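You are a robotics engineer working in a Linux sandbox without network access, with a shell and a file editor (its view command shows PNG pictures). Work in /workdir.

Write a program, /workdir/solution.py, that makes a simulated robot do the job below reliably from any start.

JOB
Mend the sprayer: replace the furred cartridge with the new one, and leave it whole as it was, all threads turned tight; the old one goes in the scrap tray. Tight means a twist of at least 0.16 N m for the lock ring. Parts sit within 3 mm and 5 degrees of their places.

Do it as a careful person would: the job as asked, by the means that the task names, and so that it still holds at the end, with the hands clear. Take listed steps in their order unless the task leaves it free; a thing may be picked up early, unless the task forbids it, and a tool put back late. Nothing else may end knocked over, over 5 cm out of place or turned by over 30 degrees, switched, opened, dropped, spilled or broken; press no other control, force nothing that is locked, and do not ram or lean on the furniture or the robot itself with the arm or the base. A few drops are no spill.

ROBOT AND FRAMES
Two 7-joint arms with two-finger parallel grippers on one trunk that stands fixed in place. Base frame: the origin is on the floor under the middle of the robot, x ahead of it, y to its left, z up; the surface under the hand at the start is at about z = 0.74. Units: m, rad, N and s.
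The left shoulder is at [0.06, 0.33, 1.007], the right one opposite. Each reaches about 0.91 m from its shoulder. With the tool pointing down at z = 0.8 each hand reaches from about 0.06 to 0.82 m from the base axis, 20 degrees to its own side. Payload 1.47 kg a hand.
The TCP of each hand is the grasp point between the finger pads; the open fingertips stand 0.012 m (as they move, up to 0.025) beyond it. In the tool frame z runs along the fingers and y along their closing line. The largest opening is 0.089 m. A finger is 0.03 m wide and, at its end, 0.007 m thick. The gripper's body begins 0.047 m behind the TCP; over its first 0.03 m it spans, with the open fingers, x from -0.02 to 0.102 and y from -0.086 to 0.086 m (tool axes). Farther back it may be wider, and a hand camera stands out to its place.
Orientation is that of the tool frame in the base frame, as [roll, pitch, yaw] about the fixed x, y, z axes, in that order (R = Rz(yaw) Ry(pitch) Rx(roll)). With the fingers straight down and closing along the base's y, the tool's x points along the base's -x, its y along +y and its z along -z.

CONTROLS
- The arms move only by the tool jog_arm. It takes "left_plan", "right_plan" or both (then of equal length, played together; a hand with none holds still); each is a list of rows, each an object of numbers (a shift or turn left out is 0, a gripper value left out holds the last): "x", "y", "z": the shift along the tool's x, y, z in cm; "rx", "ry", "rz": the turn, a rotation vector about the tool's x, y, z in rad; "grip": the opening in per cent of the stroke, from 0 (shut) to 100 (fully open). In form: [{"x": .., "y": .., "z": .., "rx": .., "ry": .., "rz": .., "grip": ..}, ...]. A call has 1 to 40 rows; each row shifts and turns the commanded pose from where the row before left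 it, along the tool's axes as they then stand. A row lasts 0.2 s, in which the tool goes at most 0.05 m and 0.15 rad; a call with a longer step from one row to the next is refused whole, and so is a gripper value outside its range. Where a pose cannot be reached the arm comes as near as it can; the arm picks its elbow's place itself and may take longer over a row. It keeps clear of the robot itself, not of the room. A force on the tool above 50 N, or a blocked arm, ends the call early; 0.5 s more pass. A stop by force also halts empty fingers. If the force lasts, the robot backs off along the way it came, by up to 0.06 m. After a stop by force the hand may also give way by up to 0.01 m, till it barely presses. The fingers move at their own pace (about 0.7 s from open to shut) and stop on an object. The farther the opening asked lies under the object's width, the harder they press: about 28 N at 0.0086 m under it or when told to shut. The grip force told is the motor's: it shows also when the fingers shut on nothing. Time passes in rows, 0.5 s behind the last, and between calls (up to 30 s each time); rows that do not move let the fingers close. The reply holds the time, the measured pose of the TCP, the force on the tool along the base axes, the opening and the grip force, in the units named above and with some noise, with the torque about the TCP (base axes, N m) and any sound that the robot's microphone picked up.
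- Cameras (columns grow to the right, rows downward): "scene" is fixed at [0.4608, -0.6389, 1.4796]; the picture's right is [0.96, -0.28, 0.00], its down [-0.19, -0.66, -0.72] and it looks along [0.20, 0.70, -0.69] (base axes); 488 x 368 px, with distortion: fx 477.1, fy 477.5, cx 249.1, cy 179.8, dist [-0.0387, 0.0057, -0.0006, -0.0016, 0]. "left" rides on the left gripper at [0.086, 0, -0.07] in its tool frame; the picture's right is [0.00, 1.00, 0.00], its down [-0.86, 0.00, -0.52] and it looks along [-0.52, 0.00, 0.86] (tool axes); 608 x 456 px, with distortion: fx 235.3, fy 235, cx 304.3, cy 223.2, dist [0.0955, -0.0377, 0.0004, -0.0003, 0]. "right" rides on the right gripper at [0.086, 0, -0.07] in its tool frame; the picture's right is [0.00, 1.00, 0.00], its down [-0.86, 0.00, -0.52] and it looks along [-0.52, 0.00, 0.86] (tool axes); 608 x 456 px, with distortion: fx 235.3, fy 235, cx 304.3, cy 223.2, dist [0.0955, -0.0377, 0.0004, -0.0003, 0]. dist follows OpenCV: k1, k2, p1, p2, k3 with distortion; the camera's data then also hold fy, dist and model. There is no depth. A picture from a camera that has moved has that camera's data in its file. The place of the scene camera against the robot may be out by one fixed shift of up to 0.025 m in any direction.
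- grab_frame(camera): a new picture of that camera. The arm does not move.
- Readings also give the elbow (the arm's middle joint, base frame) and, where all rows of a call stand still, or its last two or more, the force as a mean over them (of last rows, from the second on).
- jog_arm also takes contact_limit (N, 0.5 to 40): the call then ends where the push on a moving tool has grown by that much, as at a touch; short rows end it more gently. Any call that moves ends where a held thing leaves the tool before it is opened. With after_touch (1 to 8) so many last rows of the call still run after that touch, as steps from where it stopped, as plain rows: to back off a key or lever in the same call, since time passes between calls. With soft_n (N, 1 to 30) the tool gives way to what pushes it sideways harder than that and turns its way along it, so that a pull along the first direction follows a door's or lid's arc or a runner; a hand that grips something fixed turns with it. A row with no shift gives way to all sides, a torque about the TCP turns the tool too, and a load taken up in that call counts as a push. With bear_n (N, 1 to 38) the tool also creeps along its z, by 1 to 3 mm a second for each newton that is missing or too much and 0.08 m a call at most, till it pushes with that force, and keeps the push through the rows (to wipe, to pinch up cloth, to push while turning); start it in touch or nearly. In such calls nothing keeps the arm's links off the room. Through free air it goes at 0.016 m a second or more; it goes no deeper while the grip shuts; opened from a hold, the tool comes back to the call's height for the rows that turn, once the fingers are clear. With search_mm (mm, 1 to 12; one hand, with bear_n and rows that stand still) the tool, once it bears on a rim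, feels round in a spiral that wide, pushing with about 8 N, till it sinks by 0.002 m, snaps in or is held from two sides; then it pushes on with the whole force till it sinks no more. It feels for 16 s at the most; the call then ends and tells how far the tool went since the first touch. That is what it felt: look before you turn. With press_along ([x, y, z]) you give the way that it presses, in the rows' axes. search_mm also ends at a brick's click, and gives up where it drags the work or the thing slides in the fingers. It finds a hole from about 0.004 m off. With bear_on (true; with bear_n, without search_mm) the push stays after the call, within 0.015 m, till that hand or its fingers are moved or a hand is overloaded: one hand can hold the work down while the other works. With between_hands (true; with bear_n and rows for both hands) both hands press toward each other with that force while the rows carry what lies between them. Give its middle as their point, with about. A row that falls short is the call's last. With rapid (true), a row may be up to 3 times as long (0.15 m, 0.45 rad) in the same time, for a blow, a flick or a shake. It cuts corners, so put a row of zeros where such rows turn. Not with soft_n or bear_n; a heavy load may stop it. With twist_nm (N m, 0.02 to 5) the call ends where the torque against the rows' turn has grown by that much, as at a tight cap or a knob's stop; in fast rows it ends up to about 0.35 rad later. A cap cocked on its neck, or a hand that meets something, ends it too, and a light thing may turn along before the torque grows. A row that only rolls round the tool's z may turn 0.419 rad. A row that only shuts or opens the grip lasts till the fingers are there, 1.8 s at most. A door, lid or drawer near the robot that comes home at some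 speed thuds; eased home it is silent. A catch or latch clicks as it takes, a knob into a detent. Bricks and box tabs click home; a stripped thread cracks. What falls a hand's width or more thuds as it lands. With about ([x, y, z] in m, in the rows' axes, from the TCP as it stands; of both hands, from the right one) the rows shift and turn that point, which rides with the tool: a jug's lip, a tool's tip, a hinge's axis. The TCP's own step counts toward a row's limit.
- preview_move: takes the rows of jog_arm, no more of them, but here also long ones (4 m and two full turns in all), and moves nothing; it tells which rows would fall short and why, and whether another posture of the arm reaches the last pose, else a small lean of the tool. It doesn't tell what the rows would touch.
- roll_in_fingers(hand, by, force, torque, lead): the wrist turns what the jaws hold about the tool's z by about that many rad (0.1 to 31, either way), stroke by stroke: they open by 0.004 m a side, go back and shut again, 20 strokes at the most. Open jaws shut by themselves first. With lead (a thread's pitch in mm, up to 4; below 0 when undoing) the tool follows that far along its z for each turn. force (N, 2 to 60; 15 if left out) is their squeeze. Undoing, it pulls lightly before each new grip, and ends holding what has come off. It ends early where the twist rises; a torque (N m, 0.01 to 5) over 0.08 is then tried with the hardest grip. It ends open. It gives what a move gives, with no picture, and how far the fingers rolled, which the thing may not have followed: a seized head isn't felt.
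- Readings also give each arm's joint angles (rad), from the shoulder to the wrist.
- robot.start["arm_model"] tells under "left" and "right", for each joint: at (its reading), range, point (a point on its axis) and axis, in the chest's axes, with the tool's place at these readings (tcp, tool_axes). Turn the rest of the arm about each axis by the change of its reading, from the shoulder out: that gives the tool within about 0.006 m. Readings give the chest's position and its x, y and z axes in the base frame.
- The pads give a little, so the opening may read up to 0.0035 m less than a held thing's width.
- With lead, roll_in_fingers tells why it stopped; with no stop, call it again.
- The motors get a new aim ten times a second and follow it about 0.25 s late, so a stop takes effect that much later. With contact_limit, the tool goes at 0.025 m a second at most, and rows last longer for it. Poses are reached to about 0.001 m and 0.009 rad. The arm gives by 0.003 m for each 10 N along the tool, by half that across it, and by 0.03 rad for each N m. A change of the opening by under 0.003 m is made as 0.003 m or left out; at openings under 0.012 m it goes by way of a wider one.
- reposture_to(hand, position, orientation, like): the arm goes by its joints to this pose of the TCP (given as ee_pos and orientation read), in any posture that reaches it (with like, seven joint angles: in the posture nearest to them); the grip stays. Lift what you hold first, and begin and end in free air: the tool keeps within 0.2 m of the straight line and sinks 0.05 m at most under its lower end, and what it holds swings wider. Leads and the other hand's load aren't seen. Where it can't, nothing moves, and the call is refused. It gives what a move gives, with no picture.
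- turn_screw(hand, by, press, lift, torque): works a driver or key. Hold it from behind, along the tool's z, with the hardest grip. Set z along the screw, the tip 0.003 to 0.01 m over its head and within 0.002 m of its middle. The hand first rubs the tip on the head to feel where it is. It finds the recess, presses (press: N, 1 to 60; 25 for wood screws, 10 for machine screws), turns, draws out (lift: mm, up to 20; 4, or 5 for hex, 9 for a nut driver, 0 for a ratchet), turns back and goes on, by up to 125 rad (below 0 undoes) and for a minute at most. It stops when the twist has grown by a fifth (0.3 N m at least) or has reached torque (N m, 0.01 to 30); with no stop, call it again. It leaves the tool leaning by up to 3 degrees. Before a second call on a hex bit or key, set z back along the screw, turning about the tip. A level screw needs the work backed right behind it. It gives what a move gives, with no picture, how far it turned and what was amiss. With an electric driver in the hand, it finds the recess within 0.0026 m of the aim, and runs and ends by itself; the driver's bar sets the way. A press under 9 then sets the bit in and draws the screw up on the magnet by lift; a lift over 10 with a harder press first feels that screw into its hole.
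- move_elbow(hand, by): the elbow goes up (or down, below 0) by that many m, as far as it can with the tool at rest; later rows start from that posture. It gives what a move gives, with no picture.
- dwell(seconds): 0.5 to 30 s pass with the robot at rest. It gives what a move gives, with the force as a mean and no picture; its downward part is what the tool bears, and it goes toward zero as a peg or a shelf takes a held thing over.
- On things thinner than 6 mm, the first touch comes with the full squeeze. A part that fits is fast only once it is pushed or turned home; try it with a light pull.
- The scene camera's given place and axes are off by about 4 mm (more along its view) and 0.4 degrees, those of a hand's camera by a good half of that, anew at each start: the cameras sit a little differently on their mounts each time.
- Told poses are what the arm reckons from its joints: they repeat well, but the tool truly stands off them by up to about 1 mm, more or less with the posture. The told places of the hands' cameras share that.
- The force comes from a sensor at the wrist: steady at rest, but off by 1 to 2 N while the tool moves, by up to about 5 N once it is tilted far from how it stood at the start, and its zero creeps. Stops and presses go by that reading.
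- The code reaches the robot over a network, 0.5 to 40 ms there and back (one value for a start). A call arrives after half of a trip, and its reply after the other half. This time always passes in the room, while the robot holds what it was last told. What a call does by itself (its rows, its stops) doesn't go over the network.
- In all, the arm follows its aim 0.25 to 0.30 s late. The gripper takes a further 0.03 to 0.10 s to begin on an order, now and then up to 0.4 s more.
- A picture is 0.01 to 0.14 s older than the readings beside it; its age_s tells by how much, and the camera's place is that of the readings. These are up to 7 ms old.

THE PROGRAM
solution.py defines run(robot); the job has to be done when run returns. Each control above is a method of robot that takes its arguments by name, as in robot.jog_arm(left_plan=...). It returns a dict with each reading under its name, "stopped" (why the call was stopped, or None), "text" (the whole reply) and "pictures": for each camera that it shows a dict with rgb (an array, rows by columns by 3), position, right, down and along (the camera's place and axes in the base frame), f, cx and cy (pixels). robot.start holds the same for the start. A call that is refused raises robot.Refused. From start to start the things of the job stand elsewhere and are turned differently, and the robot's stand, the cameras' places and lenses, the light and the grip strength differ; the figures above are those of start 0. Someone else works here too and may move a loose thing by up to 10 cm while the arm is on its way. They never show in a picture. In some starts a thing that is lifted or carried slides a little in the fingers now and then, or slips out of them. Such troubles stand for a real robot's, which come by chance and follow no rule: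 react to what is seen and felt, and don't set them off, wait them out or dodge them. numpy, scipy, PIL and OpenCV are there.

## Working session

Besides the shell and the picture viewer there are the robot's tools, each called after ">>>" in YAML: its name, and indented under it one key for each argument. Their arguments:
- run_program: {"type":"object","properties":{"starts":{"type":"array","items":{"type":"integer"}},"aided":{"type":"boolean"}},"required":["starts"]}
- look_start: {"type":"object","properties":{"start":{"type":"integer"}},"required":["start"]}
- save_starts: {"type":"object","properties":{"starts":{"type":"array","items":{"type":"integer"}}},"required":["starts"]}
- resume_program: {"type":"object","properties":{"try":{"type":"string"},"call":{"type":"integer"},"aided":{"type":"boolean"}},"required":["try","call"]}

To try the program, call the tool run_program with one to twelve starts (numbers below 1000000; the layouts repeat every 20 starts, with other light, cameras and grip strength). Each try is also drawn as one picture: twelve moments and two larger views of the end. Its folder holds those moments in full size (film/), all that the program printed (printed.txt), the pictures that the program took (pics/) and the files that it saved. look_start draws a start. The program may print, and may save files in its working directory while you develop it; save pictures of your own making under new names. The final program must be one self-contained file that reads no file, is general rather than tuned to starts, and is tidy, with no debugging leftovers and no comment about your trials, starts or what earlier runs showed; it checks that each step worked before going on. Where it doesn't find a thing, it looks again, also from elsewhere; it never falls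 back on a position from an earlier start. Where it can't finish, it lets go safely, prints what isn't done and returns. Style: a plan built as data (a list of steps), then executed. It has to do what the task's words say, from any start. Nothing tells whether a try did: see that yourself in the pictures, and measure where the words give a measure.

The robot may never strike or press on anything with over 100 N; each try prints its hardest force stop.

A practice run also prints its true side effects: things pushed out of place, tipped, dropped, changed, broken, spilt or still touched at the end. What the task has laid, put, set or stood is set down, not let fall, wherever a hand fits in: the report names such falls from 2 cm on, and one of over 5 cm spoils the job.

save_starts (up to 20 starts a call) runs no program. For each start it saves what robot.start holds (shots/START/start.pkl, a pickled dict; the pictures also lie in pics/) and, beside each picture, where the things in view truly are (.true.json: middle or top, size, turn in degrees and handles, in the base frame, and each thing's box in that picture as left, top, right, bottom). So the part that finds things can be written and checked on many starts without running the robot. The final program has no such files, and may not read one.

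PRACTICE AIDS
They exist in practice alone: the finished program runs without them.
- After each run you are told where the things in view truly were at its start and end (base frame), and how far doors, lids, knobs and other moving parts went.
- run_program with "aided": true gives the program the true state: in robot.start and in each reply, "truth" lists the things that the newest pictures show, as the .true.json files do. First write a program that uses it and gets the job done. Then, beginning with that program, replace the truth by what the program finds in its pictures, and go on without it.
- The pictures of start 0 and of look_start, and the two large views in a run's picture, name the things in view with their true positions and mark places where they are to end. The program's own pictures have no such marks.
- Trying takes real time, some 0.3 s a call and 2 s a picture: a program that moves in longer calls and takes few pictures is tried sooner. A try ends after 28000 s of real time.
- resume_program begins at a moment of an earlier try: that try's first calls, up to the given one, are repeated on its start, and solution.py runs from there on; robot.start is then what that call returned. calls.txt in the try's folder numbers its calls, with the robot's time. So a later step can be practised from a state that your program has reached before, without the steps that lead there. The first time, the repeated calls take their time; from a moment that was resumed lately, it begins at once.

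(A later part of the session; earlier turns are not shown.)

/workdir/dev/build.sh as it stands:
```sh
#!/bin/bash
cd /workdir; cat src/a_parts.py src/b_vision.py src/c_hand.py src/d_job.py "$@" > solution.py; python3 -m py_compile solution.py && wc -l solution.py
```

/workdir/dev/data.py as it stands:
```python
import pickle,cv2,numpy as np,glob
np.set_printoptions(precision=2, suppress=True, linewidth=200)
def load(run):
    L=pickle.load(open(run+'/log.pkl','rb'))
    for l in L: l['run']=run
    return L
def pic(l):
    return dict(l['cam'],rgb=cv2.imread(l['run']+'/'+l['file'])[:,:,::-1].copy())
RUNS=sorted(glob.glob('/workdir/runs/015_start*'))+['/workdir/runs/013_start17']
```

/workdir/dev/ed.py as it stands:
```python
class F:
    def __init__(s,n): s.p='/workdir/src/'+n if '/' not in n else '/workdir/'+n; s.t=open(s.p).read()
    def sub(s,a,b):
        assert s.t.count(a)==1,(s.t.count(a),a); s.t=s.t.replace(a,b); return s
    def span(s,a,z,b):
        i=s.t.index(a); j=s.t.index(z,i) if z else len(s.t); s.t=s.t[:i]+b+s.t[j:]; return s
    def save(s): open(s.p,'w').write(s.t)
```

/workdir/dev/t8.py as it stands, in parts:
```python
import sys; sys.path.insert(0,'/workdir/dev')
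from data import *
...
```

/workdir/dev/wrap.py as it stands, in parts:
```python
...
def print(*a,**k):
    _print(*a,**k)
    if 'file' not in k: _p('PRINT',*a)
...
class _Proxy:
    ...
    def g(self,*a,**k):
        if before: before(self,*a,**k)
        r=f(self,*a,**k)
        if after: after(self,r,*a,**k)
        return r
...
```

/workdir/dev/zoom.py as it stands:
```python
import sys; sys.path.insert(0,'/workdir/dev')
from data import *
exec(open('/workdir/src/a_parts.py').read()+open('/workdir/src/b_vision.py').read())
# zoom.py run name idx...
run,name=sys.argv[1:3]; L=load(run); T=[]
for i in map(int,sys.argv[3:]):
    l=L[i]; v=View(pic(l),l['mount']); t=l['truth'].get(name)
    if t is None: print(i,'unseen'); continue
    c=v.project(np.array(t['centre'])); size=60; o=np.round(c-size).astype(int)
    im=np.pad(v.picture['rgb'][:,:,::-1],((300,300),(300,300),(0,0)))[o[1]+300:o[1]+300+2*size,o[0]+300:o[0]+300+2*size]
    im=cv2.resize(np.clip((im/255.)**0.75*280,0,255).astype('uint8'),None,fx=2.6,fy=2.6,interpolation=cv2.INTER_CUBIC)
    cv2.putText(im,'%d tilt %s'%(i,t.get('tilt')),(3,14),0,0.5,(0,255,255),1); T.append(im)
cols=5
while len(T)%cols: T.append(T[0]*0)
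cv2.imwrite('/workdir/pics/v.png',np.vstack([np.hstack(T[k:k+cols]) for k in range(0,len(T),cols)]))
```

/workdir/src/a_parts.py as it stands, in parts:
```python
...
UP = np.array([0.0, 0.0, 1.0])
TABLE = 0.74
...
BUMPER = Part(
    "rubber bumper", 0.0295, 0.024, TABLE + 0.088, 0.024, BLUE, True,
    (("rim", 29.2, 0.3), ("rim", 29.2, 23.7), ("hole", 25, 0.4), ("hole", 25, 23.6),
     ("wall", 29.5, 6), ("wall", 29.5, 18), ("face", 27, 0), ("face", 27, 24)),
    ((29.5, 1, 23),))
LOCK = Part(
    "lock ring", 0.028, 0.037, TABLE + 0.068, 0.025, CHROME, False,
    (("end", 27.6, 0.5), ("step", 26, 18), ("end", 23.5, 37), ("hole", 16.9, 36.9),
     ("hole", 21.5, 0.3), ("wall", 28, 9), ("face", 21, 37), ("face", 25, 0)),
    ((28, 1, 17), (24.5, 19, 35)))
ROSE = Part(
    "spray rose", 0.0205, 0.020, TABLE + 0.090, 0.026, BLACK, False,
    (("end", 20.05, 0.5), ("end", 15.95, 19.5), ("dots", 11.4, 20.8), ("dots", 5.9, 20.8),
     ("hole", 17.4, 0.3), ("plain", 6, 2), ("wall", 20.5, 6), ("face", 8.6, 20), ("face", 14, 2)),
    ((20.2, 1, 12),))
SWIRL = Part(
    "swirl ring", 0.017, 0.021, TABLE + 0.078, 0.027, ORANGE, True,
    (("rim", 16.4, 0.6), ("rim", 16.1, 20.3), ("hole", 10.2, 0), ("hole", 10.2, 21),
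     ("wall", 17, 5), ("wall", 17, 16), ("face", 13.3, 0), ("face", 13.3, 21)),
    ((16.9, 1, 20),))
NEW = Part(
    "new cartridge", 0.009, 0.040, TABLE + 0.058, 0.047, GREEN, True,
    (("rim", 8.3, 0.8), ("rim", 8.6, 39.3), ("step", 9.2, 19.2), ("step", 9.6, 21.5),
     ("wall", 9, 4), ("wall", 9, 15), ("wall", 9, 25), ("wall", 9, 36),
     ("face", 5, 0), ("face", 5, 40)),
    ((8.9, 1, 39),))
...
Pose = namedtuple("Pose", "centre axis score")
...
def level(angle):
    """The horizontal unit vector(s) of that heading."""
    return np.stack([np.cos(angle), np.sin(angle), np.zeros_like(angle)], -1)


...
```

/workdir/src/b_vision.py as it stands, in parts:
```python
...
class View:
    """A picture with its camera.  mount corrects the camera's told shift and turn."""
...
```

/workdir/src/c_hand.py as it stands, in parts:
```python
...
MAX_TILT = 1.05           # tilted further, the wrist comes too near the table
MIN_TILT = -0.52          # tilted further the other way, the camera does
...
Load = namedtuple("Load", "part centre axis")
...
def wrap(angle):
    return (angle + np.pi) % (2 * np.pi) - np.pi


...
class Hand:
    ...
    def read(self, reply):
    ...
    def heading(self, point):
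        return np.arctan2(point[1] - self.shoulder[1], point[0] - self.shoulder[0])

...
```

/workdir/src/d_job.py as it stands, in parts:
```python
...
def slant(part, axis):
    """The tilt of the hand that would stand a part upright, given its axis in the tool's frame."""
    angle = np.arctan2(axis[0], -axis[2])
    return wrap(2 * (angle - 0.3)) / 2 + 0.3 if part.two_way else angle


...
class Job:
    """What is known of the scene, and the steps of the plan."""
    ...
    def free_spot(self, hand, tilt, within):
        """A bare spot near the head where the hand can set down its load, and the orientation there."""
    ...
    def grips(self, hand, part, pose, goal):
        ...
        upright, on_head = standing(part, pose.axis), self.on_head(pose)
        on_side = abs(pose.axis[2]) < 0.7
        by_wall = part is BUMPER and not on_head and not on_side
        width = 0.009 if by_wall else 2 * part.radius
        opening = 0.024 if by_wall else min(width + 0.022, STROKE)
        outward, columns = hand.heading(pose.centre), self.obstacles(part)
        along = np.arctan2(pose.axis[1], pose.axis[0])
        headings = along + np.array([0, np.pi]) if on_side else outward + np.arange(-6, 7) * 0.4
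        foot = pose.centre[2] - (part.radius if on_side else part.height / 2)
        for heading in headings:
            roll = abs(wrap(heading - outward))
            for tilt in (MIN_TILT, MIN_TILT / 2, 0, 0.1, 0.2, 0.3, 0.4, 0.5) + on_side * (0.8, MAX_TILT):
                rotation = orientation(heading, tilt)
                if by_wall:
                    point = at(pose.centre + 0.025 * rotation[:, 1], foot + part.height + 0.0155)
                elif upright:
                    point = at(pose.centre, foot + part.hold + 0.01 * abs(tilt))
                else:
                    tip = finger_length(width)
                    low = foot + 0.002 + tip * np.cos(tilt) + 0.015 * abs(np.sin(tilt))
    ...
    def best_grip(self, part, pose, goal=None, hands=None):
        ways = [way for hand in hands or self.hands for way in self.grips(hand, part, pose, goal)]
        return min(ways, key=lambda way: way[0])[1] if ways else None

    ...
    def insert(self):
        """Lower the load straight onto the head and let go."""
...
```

```bash
cd /workdir; python3 - <<'E'
import sys; sys.path.insert(0,'/workdir/dev')
from ed import F
F('d_job.py').sub('''            for tilt in (MIN_TILT, MIN_TILT / 2, 0, 0.1, 0.2, 0.3, 0.4, 0.5) + on_side * (0.8, MAX_TILT):''','''            for tilt in tilts:''').sub('''        foot = pose.centre[2] - (part.radius''','''        tilts = (MIN_TILT, MIN_TILT / 2, 0, 0.1, 0.2, 0.3, 0.4, 0.5) + ((0.8, MAX_TILT) if on_side else ())
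        foot = pose.centre[2] - (part.radius''').save()
E
cat > dev/smoke.py <<'E'
import sys,pickle,time; sys.path.insert(0,'/workdir/dev')
from data import *
exec(''.join(open('/workdir/src/'+f).read() for f in ('a_parts.py','b_vision.py','c_hand.py','d_job.py')))
class R: start=pickle.load(open('/workdir/shots/0/start.pkl','rb'))
L=load('/workdir/runs/016_start0')
j=Job(R); j.head=np.array([.62,.03,.84]); j.worker=j.hands[0]; j.axis={h:j.head for h in j.hands}
j.overview=[View(pic(l),l['mount']) for l in L[:4]]
j.plate=np.array([[.58,-.01],[.76,-.01],[.76,.07],[.58,.07]]); j.places={NEW:np.array([.518,.165,.764])}
for part in (ROSE,LOCK,SWIRL,NEW,BUMPER):
  for c in ((.45,0),(.7,.3),(.75,-.1),(.3,.1)):
    out=[]
    for ax in (UP,-UP,level(0.),level(1.5),level(3.1)):
        h=part.height/2 if ax[2] else part.radius
        pose=Pose(np.array([*c,TABLE+h]),ax,1); g=j.best_grip(part,pose)
        if not g: out.append('none'); continue
        g.hand.load=Load(part,g.rotation.T@(pose.centre-g.point),g.rotation.T@ax); g.hand.width=g.width
        t=slant(part,g.hand.load.axis); s,Rr=j.free_spot(g.hand,np.clip(t,MIN_TILT,MAX_TILT),0.8)
        out.append('%s t%.2f r%.1f s%.2f %s'%(g.hand.side[0],g.tilt,wrap(np.arctan2(g.rotation[1,0],g.rotation[0,0])-g.hand.heading(g.point)),t,s[:2]))
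    print(part.name[:6],c,' | '.join(out))
E
python3 dev/smoke.py; dev/build.sh dev/wrap.py dev/faults.py dev/cfg.py
```

```text
spray  (0.45, 0) l t0.00 r0.0 s0.00 [0.62 0.18] | l t0.00 r0.0 s3.14 [0.48 0.  ] | l t-0.52 r0.7 s1.05 [0.48 0.  ] | l t1.05 r-1.0 s-0.52 [ 0.46 -0.04] | l t1.05 r0.7 s-0.52 [ 0.46 -0.04]
spray  (0.7, 0.3) l t0.00 r0.0 s0.00 [0.62 0.18] | l t0.00 r0.0 s3.14 [0.48 0.  ] | l t0.00 r0.0 s1.57 [0.48 0.  ] | l t-0.52 r1.5 s1.05 [0.48 0.  ] | l t1.05 r0.0 s-0.52 [ 0.46 -0.04]
spray  (0.75, -0.1) r t0.20 r0.0 s0.20 [ 0.51 -0.05] | r t0.20 r0.0 s-2.94 [ 0.46 -0.08] | r t0.20 r-0.3 s1.77 [0.48 0.  ] | r t0.40 r1.2 s1.97 [0.48 0.  ] | r t0.50 r-0.4 s-1.07 [ 0.45 -0.07]
spray  (0.3, 0.1) l t0.00 r0.0 s0.00 [0.62 0.18] | l t0.00 r0.0 s3.14 [0.48 0.  ] | l t-0.52 r0.7 s1.05 [0.48 0.  ] | r t-0.52 r0.4 s1.05 [0.48 0.  ] | r t1.05 r-1.1 s-0.52 [ 0.45 -0.07]
lock r (0.45, 0) l t0.00 r0.0 s0.00 [0.62 0.18] | l t0.00 r0.0 s3.14 [0.48 0.  ] | l t-0.52 r0.7 s1.05 [0.48 0.  ] | l t1.05 r-1.0 s-0.52 [ 0.46 -0.04] | l t1.05 r0.7 s-0.52 [ 0.46 -0.04]
lock r (0.7, 0.3) l t0.00 r0.0 s0.00 [0.62 0.18] | l t0.00 r0.0 s3.14 [0.48 0.  ] | l t0.00 r0.0 s1.57 [0.48 0.  ] | l t-0.52 r1.5 s1.05 [0.48 0.  ] | l t1.05 r0.0 s-0.52 [ 0.46 -0.04]
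lock r (0.75, -0.1) r t0.20 r0.0 s0.20 [ 0.51 -0.05] | r t0.20 r0.0 s-2.94 [ 0.44 -0.04] | r t0.20 r-0.3 s1.77 [0.48 0.  ] | r t0.40 r1.2 s1.97 [0.48 0.  ] | r t0.50 r-0.4 s-1.07 [ 0.44 -0.04]
lock r (0.3, 0.1) l t0.00 r0.0 s0.00 [0.62 0.18] | l t0.00 r0.0 s3.14 [0.48 0.  ] | l t-0.52 r0.8 s1.05 [0.48 0.  ] | r t-0.52 r0.4 s1.05 [0.48 0.  ] | r t1.05 r-1.1 s-0.52 [ 0.44 -0.04]
swirl  (0.45, 0) l t0.00 r0.0 s-0.00 [0.62 0.18] | l t0.00 r0.0 s0.00 [0.62 0.18] | l t-0.52 r0.7 s1.05 [0.48 0.  ] | l t-0.52 r-0.9 s1.05 [0.48 0.  ] | l t1.05 r0.7 s-0.52 [ 0.46 -0.04]
swirl  (0.7, 0.3) l t0.00 r0.0 s-0.00 [0.62 0.18] | l t0.00 r0.0 s0.00 [0.62 0.18] | l t1.05 r0.0 s-0.52 [ 0.46 -0.04] | l t-0.52 r1.5 s1.05 [0.48 0.  ] | l t1.05 r0.0 s-0.52 [ 0.46 -0.04]
swirl  (0.75, -0.1) r t0.20 r0.0 s0.20 [ 0.51 -0.05] | r t0.20 r0.0 s0.20 [ 0.51 -0.05] | r t0.50 r-0.3 s-1.07 [ 0.45 -0.07] | r t-0.52 r-2.0 s1.05 [0.48 0.  ] | r t0.50 r-0.4 s-1.07 [ 0.45 -0.07]
swirl  (0.3, 0.1) l t0.00 r0.0 s-0.00 [0.62 0.18] | l t0.00 r0.0 s0.00 [0.62 0.18] | l t-0.52 r0.7 s1.05 [0.48 0.  ] | l t-0.52 r-0.9 s1.05 [0.48 0.  ] | l t-0.52 r0.7 s1.05 [0.48 0.  ]
new ca (0.45, 0) l t0.00 r0.0 s-0.00 [0.62 0.18] | l t0.00 r0.0 s0.00 [0.62 0.18] | l t1.05 r0.7 s-0.52 [ 0.46 -0.03] | l t-0.52 r-0.9 s1.05 [0.48 0.  ] | l t1.05 r0.7 s-0.52 [ 0.46 -0.03]
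new ca (0.7, 0.3) l t0.00 r0.0 s-0.00 [0.62 0.18] | l t0.00 r0.0 s0.00 [0.62 0.18] | l t1.05 r0.0 s-0.52 [ 0.46 -0.03] | l t-0.52 r1.5 s1.05 [0.48 0.  ] | l t1.05 r0.0 s-0.52 [ 0.46 -0.03]
new ca (0.75, -0.1) r t0.20 r0.0 s0.20 [ 0.51 -0.05] | r t0.20 r0.0 s0.20 [ 0.51 -0.05] | r t0.50 r-0.3 s-1.07 [ 0.46 -0.09] | r t-0.52 r-1.9 s1.05 [0.48 0.  ] | r t0.50 r-0.4 s-1.07 [ 0.46 -0.09]
new ca (0.3, 0.1) l t0.00 r0.0 s-0.00 [0.62 0.18] | l t0.00 r0.0 s0.00 [0.62 0.18] | l t-0.52 r0.7 s1.05 [0.48 0.  ] | l t-0.52 r-0.8 s1.05 [0.48 0.  ] | l t-0.52 r0.7 s1.05 [0.48 0.  ]
rubber (0.45, 0) l t0.00 r0.0 s-0.00 [ 0.51 -0.03] | l t0.00 r0.0 s0.00 [ 0.51 -0.03] | l t-0.52 r0.7 s1.05 [0.48 0.  ] | l t-0.52 r-0.9 s1.05 [0.48 0.  ] | l t-0.52 r0.7 s1.05 [0.48 0.  ]
rubber (0.7, 0.3) l t0.00 r0.0 s-0.00 [ 0.51 -0.03] | l t0.00 r0.0 s0.00 [ 0.51 -0.03] | l t1.05 r0.0 s-0.52 [ 0.46 -0.04] | l t-0.52 r1.5 s1.05 [0.48 0.  ] | l t1.05 r0.0 s-0.52 [ 0.46 -0.04]
rubber (0.75, -0.1) r t0.10 r-0.4 s0.10 [ 0.47 -0.01] | r t0.10 r-0.4 s0.10 [ 0.47 -0.01] | r t0.50 r-0.3 s-1.07 [ 0.44 -0.04] | r t-0.52 r-2.0 s1.05 [0.48 0.  ] | r t0.50 r-0.4 s-1.07 [ 0.44 -0.04]
rubber (0.3, 0.1) l t0.00 r0.1 s-0.00 [ 0.51 -0.03] | l t0.00 r0.1 s0.00 [ 0.51 -0.03] | l t-0.52 r0.8 s1.05 [0.48 0.  ] | l t-0.52 r-0.9 s1.05 [0.48 0.  ] | l t-0.52 r0.7 s1.05 [0.48 0.  ]
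1280 solution.py
```

>>> run_program:
  starts: [0,2,3,4,5,7]
  aided: true

```text
start 0: the program ran to its end; ended at 831 s after 525 calls; force stops 0; side effects: none; picture: runs/018_start0/film.png
truly, at the start (base frame, m): new cartridge middle [0.518, 0.165, 0.764], turned -97.0 degrees; spray rose middle [0.62, 0.03, 0.84], turned -90.0 degrees; lock ring middle [0.62, 0.03, 0.827], turned -90.0 degrees; rubber bumper middle [0.62, 0.03, 0.84], turned -90.0 degrees; spray scrap top [0.64, -0.21, 0.744], turned -90.0 degrees; white parts tray middle [0.593, 0.236, 0.746], turned -97.0 degrees; scrap tray middle [0.64, -0.21, 0.755], turned -90.0 degrees
truly, at the end (base frame, m): spray rose middle [0.62, 0.03, 0.84], turned -68.0 degrees; lock ring middle [0.62, 0.03, 0.827], turned -55.0 degrees; rubber bumper middle [0.62, 0.03, 0.84], turned -100.0 degrees; furred cartridge middle [0.641, -0.21, 0.764], turned -112.0 degrees; spray scrap top [0.64, -0.21, 0.744], turned -90.0 degrees; white parts tray middle [0.593, 0.236, 0.746], turned -97.0 degrees; scrap tray middle [0.64, -0.21, 0.755], turned -90.0 degrees
  the swirl ring slipped out of the fingers; trying again
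  the spray rose slipped out of the fingers; trying again
  the fingers missed the rubber bumper; trying again
  the rubber bumper slipped out of the fingers; trying again
The sprayer is mended.

start 2: the program ran to its end; ended at 250 s after 165 calls; force stops 0; side effects: none; picture: runs/018_start2/film.png
truly, at the start (base frame, m): new cartridge middle [0.516, 0.374, 0.764], turned -81.0 degrees; spray rose middle [0.57, 0.18, 0.84], turned -90.0 degrees; lock ring middle [0.57, 0.18, 0.827], turned -90.0 degrees; rubber bumper middle [0.57, 0.18, 0.84], turned -90.0 degrees; spray scrap top [0.59, -0.06, 0.744], turned -90.0 degrees; scrap tray middle [0.59, -0.06, 0.755], turned -90.0 degrees
truly, at the end (base frame, m): new cartridge middle [0.516, 0.374, 0.764], turned -81.0 degrees; spray rose middle [0.57, 0.18, 0.84], turned -90.0 degrees; lock ring middle [0.57, 0.18, 0.829], turned 8.0 degrees; rubber bumper middle [0.526, 0.14, 0.756], turned -74.0 degrees; spray scrap top [0.59, -0.06, 0.744], turned -90.0 degrees; scrap tray middle [0.59, -0.06, 0.755], turned -90.0 degrees; sprayer leaflet middle [0.87, 0.269, 0.873], turned -93.0 degrees; white parts tray middle [0.568, 0.463, 0.746], turned -81.0 degrees
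  the rubber bumper slipped out of the fingers; trying again
  the left hand didn't get there: out of reach; trying again
  the left hand didn't get there: out of reach; trying again
  the left hand didn't get there: out of reach; trying again
  the left hand didn't get there: out of reach; trying again
  the left hand didn't get there: out of reach; trying again
  the left hand didn't get there: out of reach; trying again
  the left hand didn't get there: out of reach; trying again
  the left hand didn't get there: out of reach; trying again
  the left hand didn't get there: out of reach; trying again
  the left hand didn't get there: out of reach; trying again
Stopped: too many tries.  Not done: unscrew the lock ring; take off the lock ring; take off the spray rose; take off the swirl ring; scrap the furred cartridge; fit the new cartridge; fit the swirl ring; fit the spray rose; fit the lock ring; tighten the lock ring; fit the rubber bumper; press the rubber bumper; clear hands.

start 3: the program ran to its end; ended at 253 s after 181 calls; force stops 0; side effects: none; picture: runs/018_start3/film.png
truly, at the start (base frame, m): new cartridge middle [0.52, 0.203, 0.764], turned -84.0 degrees; spray rose middle [0.62, 0.08, 0.84], turned -90.0 degrees; lock ring middle [0.62, 0.08, 0.827], turned -90.0 degrees; rubber bumper middle [0.62, 0.08, 0.84], turned -90.0 degrees; spray scrap top [0.64, -0.16, 0.744], turned -90.0 degrees; scrap tray middle [0.64, -0.16, 0.755], turned -90.0 degrees; white parts tray middle [0.577, 0.289, 0.746], turned -84.0 degrees
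truly, at the end (base frame, m): new cartridge middle [0.52, 0.203, 0.764], turned -84.0 degrees; spray rose middle [0.62, 0.08, 0.84], turned -90.0 degrees; lock ring middle [0.62, 0.08, 0.829], turned -79.0 degrees; rubber bumper middle [0.491, 0.015, 0.752], turned -102.0 degrees; white parts tray middle [0.577, 0.289, 0.746], turned -84.0 degrees; scrap tray middle [0.64, -0.16, 0.755], turned -90.0 degrees; sprayer leaflet middle [0.936, -0.051, 0.873], turned -90.0 degrees
  the left hand didn't get there: out of reach; trying again
  the left hand didn't get there: out of reach
  the left hand didn't get there: out of reach
  the left hand didn't get there: out of reach; trying again
  the left hand didn't get there: out of reach
  the left hand didn't get there: out of reach
  the left hand didn't get there: out of reach; trying again
  the left hand didn't get there: out of reach
  the left hand didn't get there: out of reach; trying again
  the left hand didn't get there: out of reach
  the left hand didn't get there: out of reach; trying again
  the left hand didn't get there: out of reach
  the left hand didn't get there: out of reach; trying again
  the left hand didn't get there: out of reach
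  the left hand didn't get there: out of reach
  the left hand didn't get there: out of reach; trying again
  the left hand didn't get there: out of reach
  the left hand didn't get there: out of reach
  the left hand didn't get there: out of reach; trying again
  the left hand didn't get there: out of reach
  the left hand didn't get there: out of reach; trying again
  the left hand didn't get there: out of reach
  the left hand didn't get there: out of reach
  the left hand didn't get there: out of reach; trying again
  the left hand didn't get there: out of reach
Stopped: too many tries.  Not done: unscrew the lock ring; take off the lock ring; take off the spray rose; take off the swirl ring; scrap the furred cartridge; fit the new cartridge; fit the swirl ring; fit the spray rose; fit the lock ring; tighten the lock ring; fit the rubber bumper; press the rubber bumper; clear hands.

start 4: the program ran to its end; ended at 236 s after 159 calls; force stops 0; side effects: none; picture: runs/018_start4/film.png
truly, at the start (base frame, m): new cartridge middle [0.54, 0.255, 0.764], turned -71.0 degrees; spray rose middle [0.57, 0.13, 0.84], turned -90.0 degrees; lock ring middle [0.57, 0.13, 0.827], turned -90.0 degrees; rubber bumper middle [0.57, 0.13, 0.84], turned -90.0 degrees; spray scrap top [0.59, -0.11, 0.744], turned -90.0 degrees; white parts tray middle [0.576, 0.352, 0.746], turned -71.0 degrees; scrap tray middle [0.59, -0.11, 0.755], turned -90.0 degrees
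truly, at the end (base frame, m): new cartridge middle [0.54, 0.255, 0.764], turned -71.0 degrees; spray rose middle [0.57, 0.13, 0.84], turned -90.0 degrees; lock ring middle [0.57, 0.13, 0.829], turned -10.0 degrees; rubber bumper middle [0.445, 0.06, 0.752], turned -104.0 degrees; spray scrap top [0.59, -0.11, 0.744], turned -90.0 degrees; white parts tray middle [0.576, 0.352, 0.746], turned -71.0 degrees; scrap tray middle [0.59, -0.11, 0.755], turned -90.0 degrees; sprayer leaflet middle [0.864, 0.116, 0.873], turned -90.0 degrees
  the left hand didn't get there: out of reach; trying again
  the left hand didn't get there: out of reach; trying again
  the left hand didn't get there: out of reach; trying again
  the left hand didn't get there: out of reach; trying again
  the left hand didn't get there: out of reach; trying again
  the left hand didn't get there: out of reach; trying again
  the left hand didn't get there: out of reach; trying again
  the left hand didn't get there: out of reach; trying again
  the left hand didn't get there: out of reach; trying again
  the left hand didn't get there: out of reach; trying again
Stopped: too many tries.  Not done: unscrew the lock ring; take off the lock ring; take off the spray rose; take off the swirl ring; scrap the furred cartridge; fit the new cartridge; fit the swirl ring; fit the spray rose; fit the lock ring; tighten the lock ring; fit the rubber bumper; press the rubber bumper; clear hands.

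start 5: the program ran to its end; ended at 1037 s after 655 calls; force stops 0; side effects: none; picture: runs/018_start5/film.png
truly, at the start (base frame, m): new cartridge middle [0.507, 0.114, 0.764], turned -83.0 degrees; spray rose middle [0.57, -0.02, 0.84], turned -90.0 degrees; lock ring middle [0.57, -0.02, 0.827], turned -90.0 degrees; rubber bumper middle [0.57, -0.02, 0.84], turned -90.0 degrees; spray scrap top [0.59, -0.26, 0.744], turned -90.0 degrees; scrap tray middle [0.59, -0.26, 0.755], turned -90.0 degrees; white parts tray middle [0.562, 0.201, 0.746], turned -83.0 degrees
truly, at the end (base frame, m): spray rose middle [0.571, -0.02, 0.84], turned 2.0 degrees; lock ring middle [0.57, -0.02, 0.827], turned -56.0 degrees; rubber bumper middle [0.57, -0.02, 0.84], turned -90.0 degrees; furred cartridge middle [0.59, -0.259, 0.764], turned -114.0 degrees; spray scrap top [0.59, -0.26, 0.744], turned -90.0 degrees; scrap tray middle [0.59, -0.26, 0.755], turned -90.0 degrees; white parts tray middle [0.573, 0.204, 0.746], turned -83.0 degrees
  the spray rose slipped out of the fingers; trying again
  the swirl ring slipped out of the fingers; trying again
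  the new cartridge slipped out of the fingers; trying again
  the fingers missed the swirl ring; trying again
  the swirl ring doesn't go in; trying again
  the fingers missed the new cartridge; trying again
  the fingers missed the new cartridge; trying again
The sprayer is mended.

start 7: the program ran to its end; ended at 792 s after 470 calls; force stops 0; side effects: none; picture: runs/018_start7/film.png
truly, at the start (base frame, m): new cartridge middle [0.613, 0.191, 0.764], turned -114.0 degrees; spray rose middle [0.67, -0.02, 0.84], turned -90.0 degrees; lock ring middle [0.67, -0.02, 0.827], turned -90.0 degrees; rubber bumper middle [0.67, -0.02, 0.84], turned -90.0 degrees; spray scrap top [0.69, -0.26, 0.744], turned -90.0 degrees; scrap tray middle [0.69, -0.26, 0.755], turned -90.0 degrees
truly, at the end (base frame, m): swirl ring middle [0.67, -0.02, 0.829], turned -91.0 degrees; spray rose middle [0.67, -0.019, 0.84], turned -89.0 degrees; lock ring middle [0.67, -0.02, 0.827], turned -11.0 degrees; rubber bumper middle [0.67, -0.02, 0.84], turned -113.0 degrees; furred cartridge middle [0.673, -0.247, 0.753], turned -90.0 degrees; spray scrap top [0.69, -0.26, 0.744], turned -90.0 degrees; scrap tray middle [0.69, -0.26, 0.755], turned -90.0 degrees
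  the lock ring slipped out of the fingers; trying again
  the furred cartridge slipped out of the fingers; trying again
  the lock ring slipped out of the fingers; trying again
  the fingers missed the lock ring; trying again
The sprayer is mended.
```

```bash
cd /workdir; for s in 2 3 4; do echo "--- $s"; grep -A7 "== unscrew" runs/018_start$s/dev.txt | cut -c1-260; done; grep -n "jog_arm" runs/018_start4/calls.txt | sed -n '60,66p' | cut -c1-200; for s in 0 5 7; do echo "--- $s"; grep -E "DROP|PRINT|NONE|pick.*tilt [^0]|pick.*tilt 0.[1-9]|lean [1-9][0-9]|thud|faults|#" runs/018_start$s/dev.txt | cut -c1-200; done
```

```text
--- 2
 133.1 == unscrew the lock ring call 77 cpu 19
 155.9 stroke (-5.4, 0.0) (5.4, False)
 163.3 #91 l [0.5697, 0.1801, 0.8351] F [1.6, -1.3, 1.9] w 0.0547 ['left hand out of reach, approached as far as the arm can: row 3 (row 3: joint 7 at its end (1 is at the shoulder); short by 0.001 ']
 163.3 PRINT   the left hand didn't get there: out of reach; trying again
 173.0 #100 l [0.5703, 0.1803, 0.8337] F [4.1, -0.4, 1.3] w 0.0559 ['left hand out of reach, approached as far as the arm can: row 3 (row 3: joint 7 at its end (1 is at the shoulder); short by 0.0 m ']
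 173.0 PRINT   the left hand didn't get there: out of reach; trying again
 182.2 #107 l [0.5696, 0.1799, 0.8334] F [1.0, -2.1, 1.9] w 0.0557 ['left hand out of reach, approached as far as the arm can: row 3 (row 3: joint 7 at its end (1 is at the shoulder); short by 0.0 m ']
 182.2 PRINT   the left hand didn't get there: out of reach; trying again
--- 3
 121.8 == unscrew the lock ring call 71 cpu 19
 141.8 stroke (-5.4, 0.0) (5.4, False)
 148.8 #83 l [0.6179, 0.0806, 0.8348] F [-2.5, -3.3, 0.6] w 0.0552 ['left hand out of reach, approached as far as the arm can: row 2 (row 2: joint 7 at its end (1 is at the shoulder); short by 0.001 ']
 148.8 PRINT   the left hand didn't get there: out of reach; trying again
 151.1 #85 l [0.6173, 0.0802, 0.8608] F [-0.3, -0.1, 0.2] w 0.0704 ['left hand out of reach, approached as far as the arm can: row 2 (row 2: joint 7 at its end (1 is at the shoulder); short by 0.01 m']
 151.1 PRINT   the left hand didn't get there: out of reach
 153.0 #87 l [0.6159, 0.0792, 0.8829] F [0.0, 0.0, 0.1] w 0.0856 ['left hand out of reach, approached as far as the arm can: row 2 (row 2: joint 7 at its end (1 is at the shoulder); short by 0.007 ']
 153.0 PRINT   the left hand didn't get there: out of reach
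--- 4
 119.1 == unscrew the lock ring call 71 cpu 18
 140.3 stroke (-5.4, 0.0) (5.4, False)
 147.6 #83 l [0.569, 0.1301, 0.8343] F [-1.2, -2.9, 0.9] w 0.0548 ['left hand out of reach, approached as far as the arm can: row 3 (row 3: joint 7 at its end (1 is at the shoulder); short by 0.0 m ']
 147.6 PRINT   the left hand didn't get there: out of reach; trying again
 156.1 #90 l [0.5702, 0.1306, 0.8329] F [1.6, -2.2, 0.0] w 0.0561 ['left hand out of reach, approached as far as the arm can: row 3 (row 3: joint 7 at its end (1 is at the shoulder); short by 0.0 m ']
 156.1 PRINT   the left hand didn't get there: out of reach; trying again
 164.6 #97 l [0.5693, 0.1304, 0.8336] F [1.9, -2.4, 2.1] w 0.0557 ['left hand out of reach, approached as far as the arm can: row 3 (row 3: joint 7 at its end (1 is at the shoulder); short by 0.0 m ']
 164.6 PRINT   the left hand didn't get there: out of reach; trying again
85:85 149.8 s jog_arm
86:86 151.2 s jog_arm
87:87 152.2 s jog_arm
88:88 153.3 s jog_arm
89:89 154.9 s jog_arm
90:90 156.1 s jog_arm
91:91 157.1 s jog_arm
--- 0
   0.0 faults [('swirl ring', 'in'), ('rubber bumper', 'in'), ('spray rose', 'in')]
 106.8 #64 l [0.6205, 0.0311, 0.8658] F [-0.2, -1.1, -0.5] w 0.0588 ['heard: pop']
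 415.8 DROP swirl ring [ 0.5518 -0.0475  0.8357] w 0.0
 416.6 PRINT   the swirl ring slipped out of the fingers; trying again
 484.9 DROP spray rose [0.4899 0.0235 0.8108] w 0.0
 485.7 PRINT   the spray rose slipped out of the fingers; trying again
 636.4 #380 l [0.6202, 0.0302, 0.8334] F [0.0, -0.2, 1.1] w 0.0561 ['stopped in row 35 (left hand): the torque grew by the amount asked; the commanded pose is now the measured one']
 674.0 PRINT   the fingers missed the rubber bumper; trying again
 680.1 inspect 96 l rubber bumper [0.6366 0.1812] NONE (array([0.666, 0.237, 0.756]), 0)
 685.1 inspect 98 l rubber bumper [0.6206 0.031 ] NONE (array([0.666, 0.237, 0.756]), 0)
 738.9 DROP rubber bumper [0.6399 0.124  0.8193] w 0.0
 739.7 PRINT   the rubber bumper slipped out of the fingers; trying again
 744.6 inspect 109 l rubber bumper [0.6399 0.124 ] NONE (array([0.652, 0.177, 0.756]), 0)
 750.0 inspect 111 l rubber bumper [0.6206 0.031 ] NONE (array([0.652, 0.177, 0.756]), 0)
 819.5 #515 l [0.6212, 0.0305, 0.8749] F [-1.3, 1.6, 23.6] w 0.0493 ['heard: snap']
 822.4 #518 l [0.6173, 0.0319, 0.8757] F [1.7, 0.4, 3.4] w 0.0473 ['stopped in row 2 (left hand): the held thing left the tool; the commanded pose is now the measured one']
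 831.0 PRINT The sprayer is mended.
--- 5
   0.0 faults [('new cartridge', 'in'), ('swirl ring', 'out'), ('spray rose', 'out')]
 105.8 #62 l [0.5705, -0.021, 0.8647] F [0.4, 0.5, -0.6] w 0.058 ['heard: pop']
 251.1 DROP spray rose [0.4312 0.0045 0.8365] w 0.0
 251.9 PRINT   the spray rose slipped out of the fingers; trying again
 280.6 DROP swirl ring [0.5731 0.01   0.9108] w 0.0
 281.3 PRINT   the swirl ring slipped out of the fingers; trying again
 285.9 inspect 41 l swirl ring [0.5731 0.01  ] [0.5791 0.0524 0.7583] lean 85 score 0.58 err [ 1.1 -0.6  8.3] tilt 180
 376.1 DROP new cartridge [0.5272 0.0716 0.8269] w 0.0
 376.9 PRINT   the new cartridge slipped out of the fingers; trying again
 381.9 inspect 57 l new cartridge [0.5272 0.0716] [0.5161 0.0913 0.7629] lean 13 score 0.88 err [-1.9  1.3 -1.1] tilt 0
 420.1 pick l [0.5785 0.0531 0.7687] tilt 0.20 roll 2.00
 466.6 PRINT   the fingers missed the swirl ring; trying again
 472.6 inspect 69 l swirl ring [0.5897 0.1844] NONE (array([0.642, 0.271, 0.754]), 180)
 478.4 inspect 71 l swirl ring [ 0.5707 -0.0206] NONE (array([0.642, 0.271, 0.754]), 180)
 552.5 inspect 84 l swirl ring [ 0.5709 -0.0202] [ 0.5775 -0.0247  0.8353] lean 42 score 0.86 err [ 0.5 -0.7 -0.7] tilt 138
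 607.2 PRINT   the swirl ring doesn't go in; trying again
 645.6 PRINT   the fingers missed the new cartridge; trying again
 664.9 PRINT   the fingers missed the new cartridge; trying again
 700.6 inspect 101 l new cartridge [ 0.3757 -0.0256] [ 0.3744 -0.0237  0.7481] lean 90 score 0.70 err [ 1.4 -1.7 -0.9] tilt 90
 700.6 pick r [ 0.3661 -0.0141  0.7703] tilt -0.52 roll 1.48
 714.2 inspect 103 r new cartridge [ 0.3744 -0.0237] [ 0.3736 -0.0232  0.7502] lean 87 score 0.68 err [ 0.6 -1.2  1.2] tilt 90
 965.6 #597 l [0.5711, -0.0195, 0.8341] F [-0.7, 2.8, 0.8] w 0.0552 ['stopped in row 35 (left hand): the torque grew by the amount asked; the commanded pose is now the measured one']
1025.4 #646 l [0.5711, -0.0214, 0.8753] F [-1.6, 1.5, 24.4] w 0.0492 ['heard: snap']
1026.7 #647 l [0.5715, -0.0208, 0.8762] F [-0.5, 1.0, 2.9] w 0.0467 ['stopped in row 2 (left hand): the held thing left the tool; the commanded pose is now the measured one']
1036.7 PRINT The sprayer is mended.
--- 7
   0.0 faults [('furred cartridge', 'out'), ('lock ring', 'in'), ('lock ring', 'out')]
 115.9 #65 r [0.6685, -0.0195, 0.8654] F [0.2, 0.3, -0.5] w 0.0588 ['heard: pop']
 228.7 DROP lock ring [ 0.5465 -0.0801  0.8244] w 0.0
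 229.5 PRINT   the lock ring slipped out of the fingers; trying again
 234.6 inspect 31 r lock ring [ 0.5465 -0.0801] NONE (array([ 0.593, -0.031,  0.758]), 0)
 240.5 inspect 33 r lock ring [ 0.6684 -0.019 ] NONE (array([ 0.593, -0.031,  0.758]), 0)
 367.3 DROP furred cartridge [ 0.6885 -0.277   0.8273] w 0.0
 368.1 PRINT   the furred cartridge slipped out of the fingers; trying again
 377.1 inspect 56 r furred cartridge [ 0.6885 -0.277 ] [ 0.683  -0.2472  0.7641] lean 18 score 0.63 err [10.  -0.2 11.1] tilt 90
 387.1 pick l [0.6122 0.1891 0.7899] tilt 0.10 roll 0.00
 532.5 DROP lock ring [ 0.5698 -0.0578  0.8322] w 0.0
 533.3 PRINT   the lock ring slipped out of the fingers; trying again
 573.5 PRINT   the fingers missed the lock ring; trying again
 582.2 inspect 87 r lock ring [ 0.5781 -0.0428] NONE (array([ 0.504, -0.059,  0.758]), 0)
 587.4 inspect 89 r lock ring [ 0.6684 -0.019 ] NONE (array([ 0.504, -0.059,  0.758]), 0)
 723.5 #416 r [0.6687, -0.0193, 0.8341] F [0.6, -0.4, -0.2] w 0.0549 ['stopped in row 35 (right hand): the torque grew by the amount asked; the commanded pose is now the measured one']
 778.8 #460 r [0.668, -0.019, 0.8741] F [-2.4, -0.9, 24.3] w 0.0483 ['heard: snap']
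 782.2 #463 r [0.666, -0.0201, 0.8745] F [0.0, 0.2, 0.3] w 0.0458 ['stopped in row 2 (right hand): the held thing left the tool; the commanded pose is now the measured one']
 791.7 PRINT The sprayer is mended.
```

```bash
cd /workdir; sed -n '/ 280.6 DROP/,/ 800\./p' runs/018_start5/dev.txt | cut -c1-170 | head -90; grep -B8 -A3 "missed the rubber" runs/018_start0/dev.txt | cut -c1-170
```

```text
 280.6 DROP swirl ring [0.5731 0.01   0.9108] w 0.0
 281.3 PRINT   the swirl ring slipped out of the fingers; trying again
 285.9 inspect 41 l swirl ring [0.5731 0.01  ] [0.5791 0.0524 0.7583] lean 85 score 0.58 err [ 1.1 -0.6  8.3] tilt 180
 285.9 == scrap the furred cartridge call 171 cpu 34
 303.8 inspect 45 l furred cartridge [ 0.5706 -0.0177] [ 0.5708 -0.021   0.8166] lean 1 score 0.60 err [ 0.8 -1.  -1.4] tilt 0
 303.8 pick r [ 0.5708 -0.021   0.8436] tilt 0.00 roll 0.00
 319.5 inspect 47 r furred cartridge [ 0.5708 -0.021 ] [ 0.5708 -0.0206  0.822 ] lean 1 score 0.63 err [ 0.8 -0.6  4. ] tilt 0
 325.9 feel 6 short -0.4 False
 327.9 load 48 [-0.1 -0.1 27. ] [ 0.01 -0.01 -1.  ] w 0.0177 score 0.38 err [ 0.6 -0.4  4. ] tilt 1
 329.9 feel 10 short 0.0 False
 329.9 set_down [ 0.5906 -0.2597  0.74  ] tilt 0.00
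 338.3 feel 4 short 12.9 True
 346.8 inspect 52 r furred cartridge [ 0.5906 -0.2597] [ 0.5879 -0.26    0.7617] lean 0 score 0.50 err [-2.1 -1.  -2.3] tilt 0
 346.8 == fit the new cartridge call 209 cpu 45
 357.6 inspect 54 l new cartridge [0.51  0.115] [0.5082 0.1127 0.7634] lean 0 score 0.84 err [ 1.2 -1.3 -0.6] tilt 0
 357.6 pick l [0.5082 0.1127 0.7904] tilt 0.00 roll 0.00
 369.1 feel 6 short 0.1 False
 371.1 load 55 [-0.2  0.8 27.1] [-0.  0. -1.] w 0.0177 score 0.64 err [ 0.5 -1.1 -0.5] tilt 0
 376.1 DROP new cartridge [0.5272 0.0716 0.8269] w 0.0
 376.9 PRINT   the new cartridge slipped out of the fingers; trying again
 381.9 inspect 57 l new cartridge [0.5272 0.0716] [0.5161 0.0913 0.7629] lean 13 score 0.88 err [-1.9  1.3 -1.1] tilt 0
 381.9 pick l [0.5161 0.0913 0.7899] tilt 0.00 roll 0.00
 392.9 feel 6 short 0.2 False
 394.9 load 58 [ 1.1  0.4 26.9] [ 0.23  0.04 -0.97] w 0.0177 score 0.56 err [-0.9  0.2 -1.5] tilt 0
 399.1 load 59 [ 1.4  0.4 24.6] [ 0.22  0.03 -0.97] w 0.0177 score 0.67 err [-1.   0.1  0.8] tilt 13
 402.9 feel 10 short 22.8 True
 404.2 feel 10 short 22.8 True
 405.5 feel 10 short 22.8 True
 405.5 load 60 [ 0.6  0.7 28.5] [ 0.22  0.02 -0.97] w 0.0177 score 0.62 err [-0.4  0.4 -3.2] tilt 13
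 411.8 inspect 62 l new cartridge [ 0.5655 -0.0166] [ 0.5709 -0.0196  0.8205] lean 1 score 0.51 err [ 8.9 -9.6 -6.5] tilt 90
 411.8 == fit the swirl ring call 259 cpu 61
 420.1 inspect 64 l swirl ring [0.5791 0.0524] [0.5785 0.0531 0.7502] lean 0 score 0.91 err [0.5 0.1 0.2] tilt 180
 420.1 pick l [0.5785 0.0531 0.7687] tilt 0.20 roll 2.00
 434.5 feel 6 short 3.8 True
 438.4 load 65 [-4.2 -0.  24.7] [ 0.2   0.01 -0.98] w 0.0331 score 0.34 err [ 0.6  0.2 -0.6] tilt 176
 438.4 set_down [0.5907 0.1844 0.74  ] tilt 0.20
 447.4 feel 4 short 8.7 True
 453.6 inspect 67 l swirl ring [0.5907 0.1844] [0.5897 0.1844 0.7519] lean 0 score 0.86 err [-0.3 -0.6 -2.1] tilt 180
 453.6 pick l [0.5897 0.1844 0.7684] tilt 0.00 roll -0.00
 463.0 feel 6 short -0.2 False
 466.6 PRINT   the fingers missed the swirl ring; trying again
 472.6 inspect 69 l swirl ring [0.5897 0.1844] NONE (array([0.642, 0.271, 0.754]), 180)
 478.4 inspect 71 l swirl ring [ 0.5707 -0.0206] NONE (array([0.642, 0.271, 0.754]), 180)
 504.3 inspect 75 l swirl ring [0.645 0.27 ] [0.6421 0.2706 0.7524] lean 0 score 0.85 err [ 0.1 -0.4 -1.6] tilt 180
 504.3 == fit the new cartridge call 316 cpu 79
 510.0 inspect 77 l new cartridge [ 0.5709 -0.0196] [ 0.5705 -0.0196  0.8204] lean 1 score 0.60 err [ 8.5 -9.6 -6.6] tilt 90
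 519.5 inspect 79 l swirl ring [0.6421 0.2706] [0.6422 0.271  0.753 ] lean 0 score 0.83 err [ 0.2  0.  -1. ] tilt 180
 519.5 pick l [0.6422 0.271  0.7695] tilt 0.00 roll 0.00
 528.9 feel 6 short -0.4 False
 532.5 load 80 [-0.6  0.7 16. ] [ 0. -0. -1.] w 0.0336 score 0.73 err [-0.5 -0.2 -1.6] tilt 180
 538.9 load 81 [-0.3  0.8 15.6] [ 0.01 -0.   -1.  ] w 0.0336 score 0.79 err [-0.8  0.4 -1.3] tilt 180
 543.2 feel 10 short 16.5 True
 544.8 feel 10 short 14.9 True
 546.4 feel 10 short 14.6 True
 546.4 load 82 [-0.2  0.9 15.6] [ 0.01  0.   -1.  ] w 0.0336 score 0.57 err [-2.5  0.3 -1.9] tilt 164
 552.5 inspect 84 l swirl ring [ 0.5709 -0.0202] [ 0.5775 -0.0247  0.8353] lean 42 score 0.86 err [ 0.5 -0.7 -0.7] tilt 138
 552.5 pick l [ 0.5775 -0.0247  0.8513] tilt 0.00 roll 0.00
 562.3 feel 6 short -0.7 False
 564.8 load 85 [ 0.6  0.  16.2] [ 0.66  0.1  -0.75] w 0.0331 score 0.75 err [ 0.9 -0.1 -0.9] tilt 136
 566.7 feel 10 short 0.1 False
 566.7 set_down [ 0.3607 -0.0456  0.74  ] tilt 0.72
 575.6 feel 4 short 5.8 True
 582.7 inspect 87 l swirl ring [ 0.3607 -0.0456] [ 0.3601 -0.0445  0.7506] lean 0 score 0.89 err [ 0.1 -0.5  0.6] tilt 180
 582.7 pick l [ 0.3601 -0.0445  0.7671] tilt 0.00 roll 0.00
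 591.5 feel 6 short -0.1 False
 594.0 load 88 [ 0.1  0.  16.4] [ 0. -0. -1.] w 0.0329 score 0.70 err [ 1.1 -0.9 -0.5] tilt 180
 599.6 load 89 [ 0.1  0.5 16.5] [ 0. -0. -1.] w 0.0329 score 0.69 err [ 0.8 -0.4  0.6] tilt 180
 604.3 feel 10 short 20.6 True
 605.8 feel 10 short 20.6 True
 607.2 feel 10 short 20.5 True
 607.2 load 90 [ 0.   0.8 16.3] [ 0.01 -0.   -1.  ] w 0.0329 score 0.76 err [ 0.5 -1.2  0.2] tilt 180
 607.2 PRINT   the swirl ring doesn't go in; trying again
 607.2 set_down [0.5907 0.1844 0.74  ] tilt 0.00
 616.0 feel 4 short 9.2 True
 623.1 inspect 92 l swirl ring [0.5907 0.1844] [0.5902 0.185  0.7516] lean 0 score 0.87 err [ 0.2 -1.  -2.4] tilt 180
 623.1 == fit the new cartridge call 396 cpu 99
 628.3 inspect 94 l new cartridge [ 0.5705 -0.0196] [0.5294 0.0042 0.7683] lean 0 score 0.47 err [-24.6  16.2 -58.7] tilt 90
 628.3 pick l [0.5294 0.0042 0.7953] tilt 0.00 roll -0.00
 642.4 feel 6 short -0.1 False
 645.6 PRINT   the fingers missed the new cartridge; trying again
 651.6 inspect 96 l new cartridge [0.5294 0.0042] [ 0.5465 -0.003   0.7643] lean 0 score 0.51 err [ -7.5   9.  -62.7] tilt 90
 651.6 pick l [ 0.5465 -0.003   0.7913] tilt 0.00 roll 0.00
 662.2 feel 6 short -0.6 False
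 664.9 PRINT   the fingers missed the new cartridge; trying again
 671.1 inspect 98 l new cartridge [ 0.5465 -0.003 ] [ 0.565  -0.0178  0.8182] lean 0 score 0.57 err [11.  -5.8 -8.8] tilt 90
 671.1 pick l [ 0.565  -0.0178  0.8452] tilt 0.00 roll 0.00
 682.2 feel 6 short -0.1 False
 684.0 load 99 [-0.3  0.3 27.2] [-0.  0. -1.] w 0.0177 score 0.26 err [ 9.7 -6.4 -8.7] tilt 91
 686.0 feel 10 short -0.6 False
 686.0 set_down [ 0.3757 -0.0256  0.74  ] tilt 0.00
 636.4 #380 l [0.6202, 0.0302, 0.8334] F [0.0, -0.2, 1.1] w 0.0561 ['stopped in row 35 (left hand): the torque grew by the amount asked; the commanded pose is now the mea
 637.6 stroke (5.4, 0.0015622532292150606) (np.float64(4.243), True)
 651.4 snug True 0.075
 656.0 inspect 92 l lock ring [0.6204 0.0312] [0.6212 0.0304 0.8292] lean 1 score 0.64 err [1.2 0.4 2.2] tilt 0
 656.0 == fit the rubber bumper call 398 cpu 87
 659.6 inspect 94 l rubber bumper [0.6366 0.1809] [0.6366 0.1812 0.7551] lean 0 score 0.91 err [ 0.6  1.2 -0.9] tilt 0
 659.6 pick l [0.6303 0.157  0.7826] tilt 0.00 roll 0.04
 669.3 feel 6 short 0.8 False
 674.0 PRINT   the fingers missed the rubber bumper; trying again
 680.1 inspect 96 l rubber bumper [0.6366 0.1812] NONE (array([0.666, 0.237, 0.756]), 0)
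 685.1 inspect 98 l rubber bumper [0.6206 0.031 ] NONE (array([0.666, 0.237, 0.756]), 0)
 710.9 inspect 102 l rubber bumper [0.67 0.24] [0.6671 0.2375 0.7554] lean 0 score 0.92 err [ 1.1  0.5 -0.6] tilt 0
```

```bash
cd /workdir; python3 dev/zoom.py runs/018_start5 "swirl ring" 40 41 63 64 66 67 78 79 80 88; cp pics/v.png pics/a.png;  python3 dev/zoom.py runs/016_start1 "swirl ring" 42 43 63 65 66; python3 -c "
import cv2,numpy as np
cv2.imwrite('pics/v.png',np.vstack([cv2.imread('pics/a.png'),cv2.imread('pics/v.png')]))"
```

```text
(no output)
```

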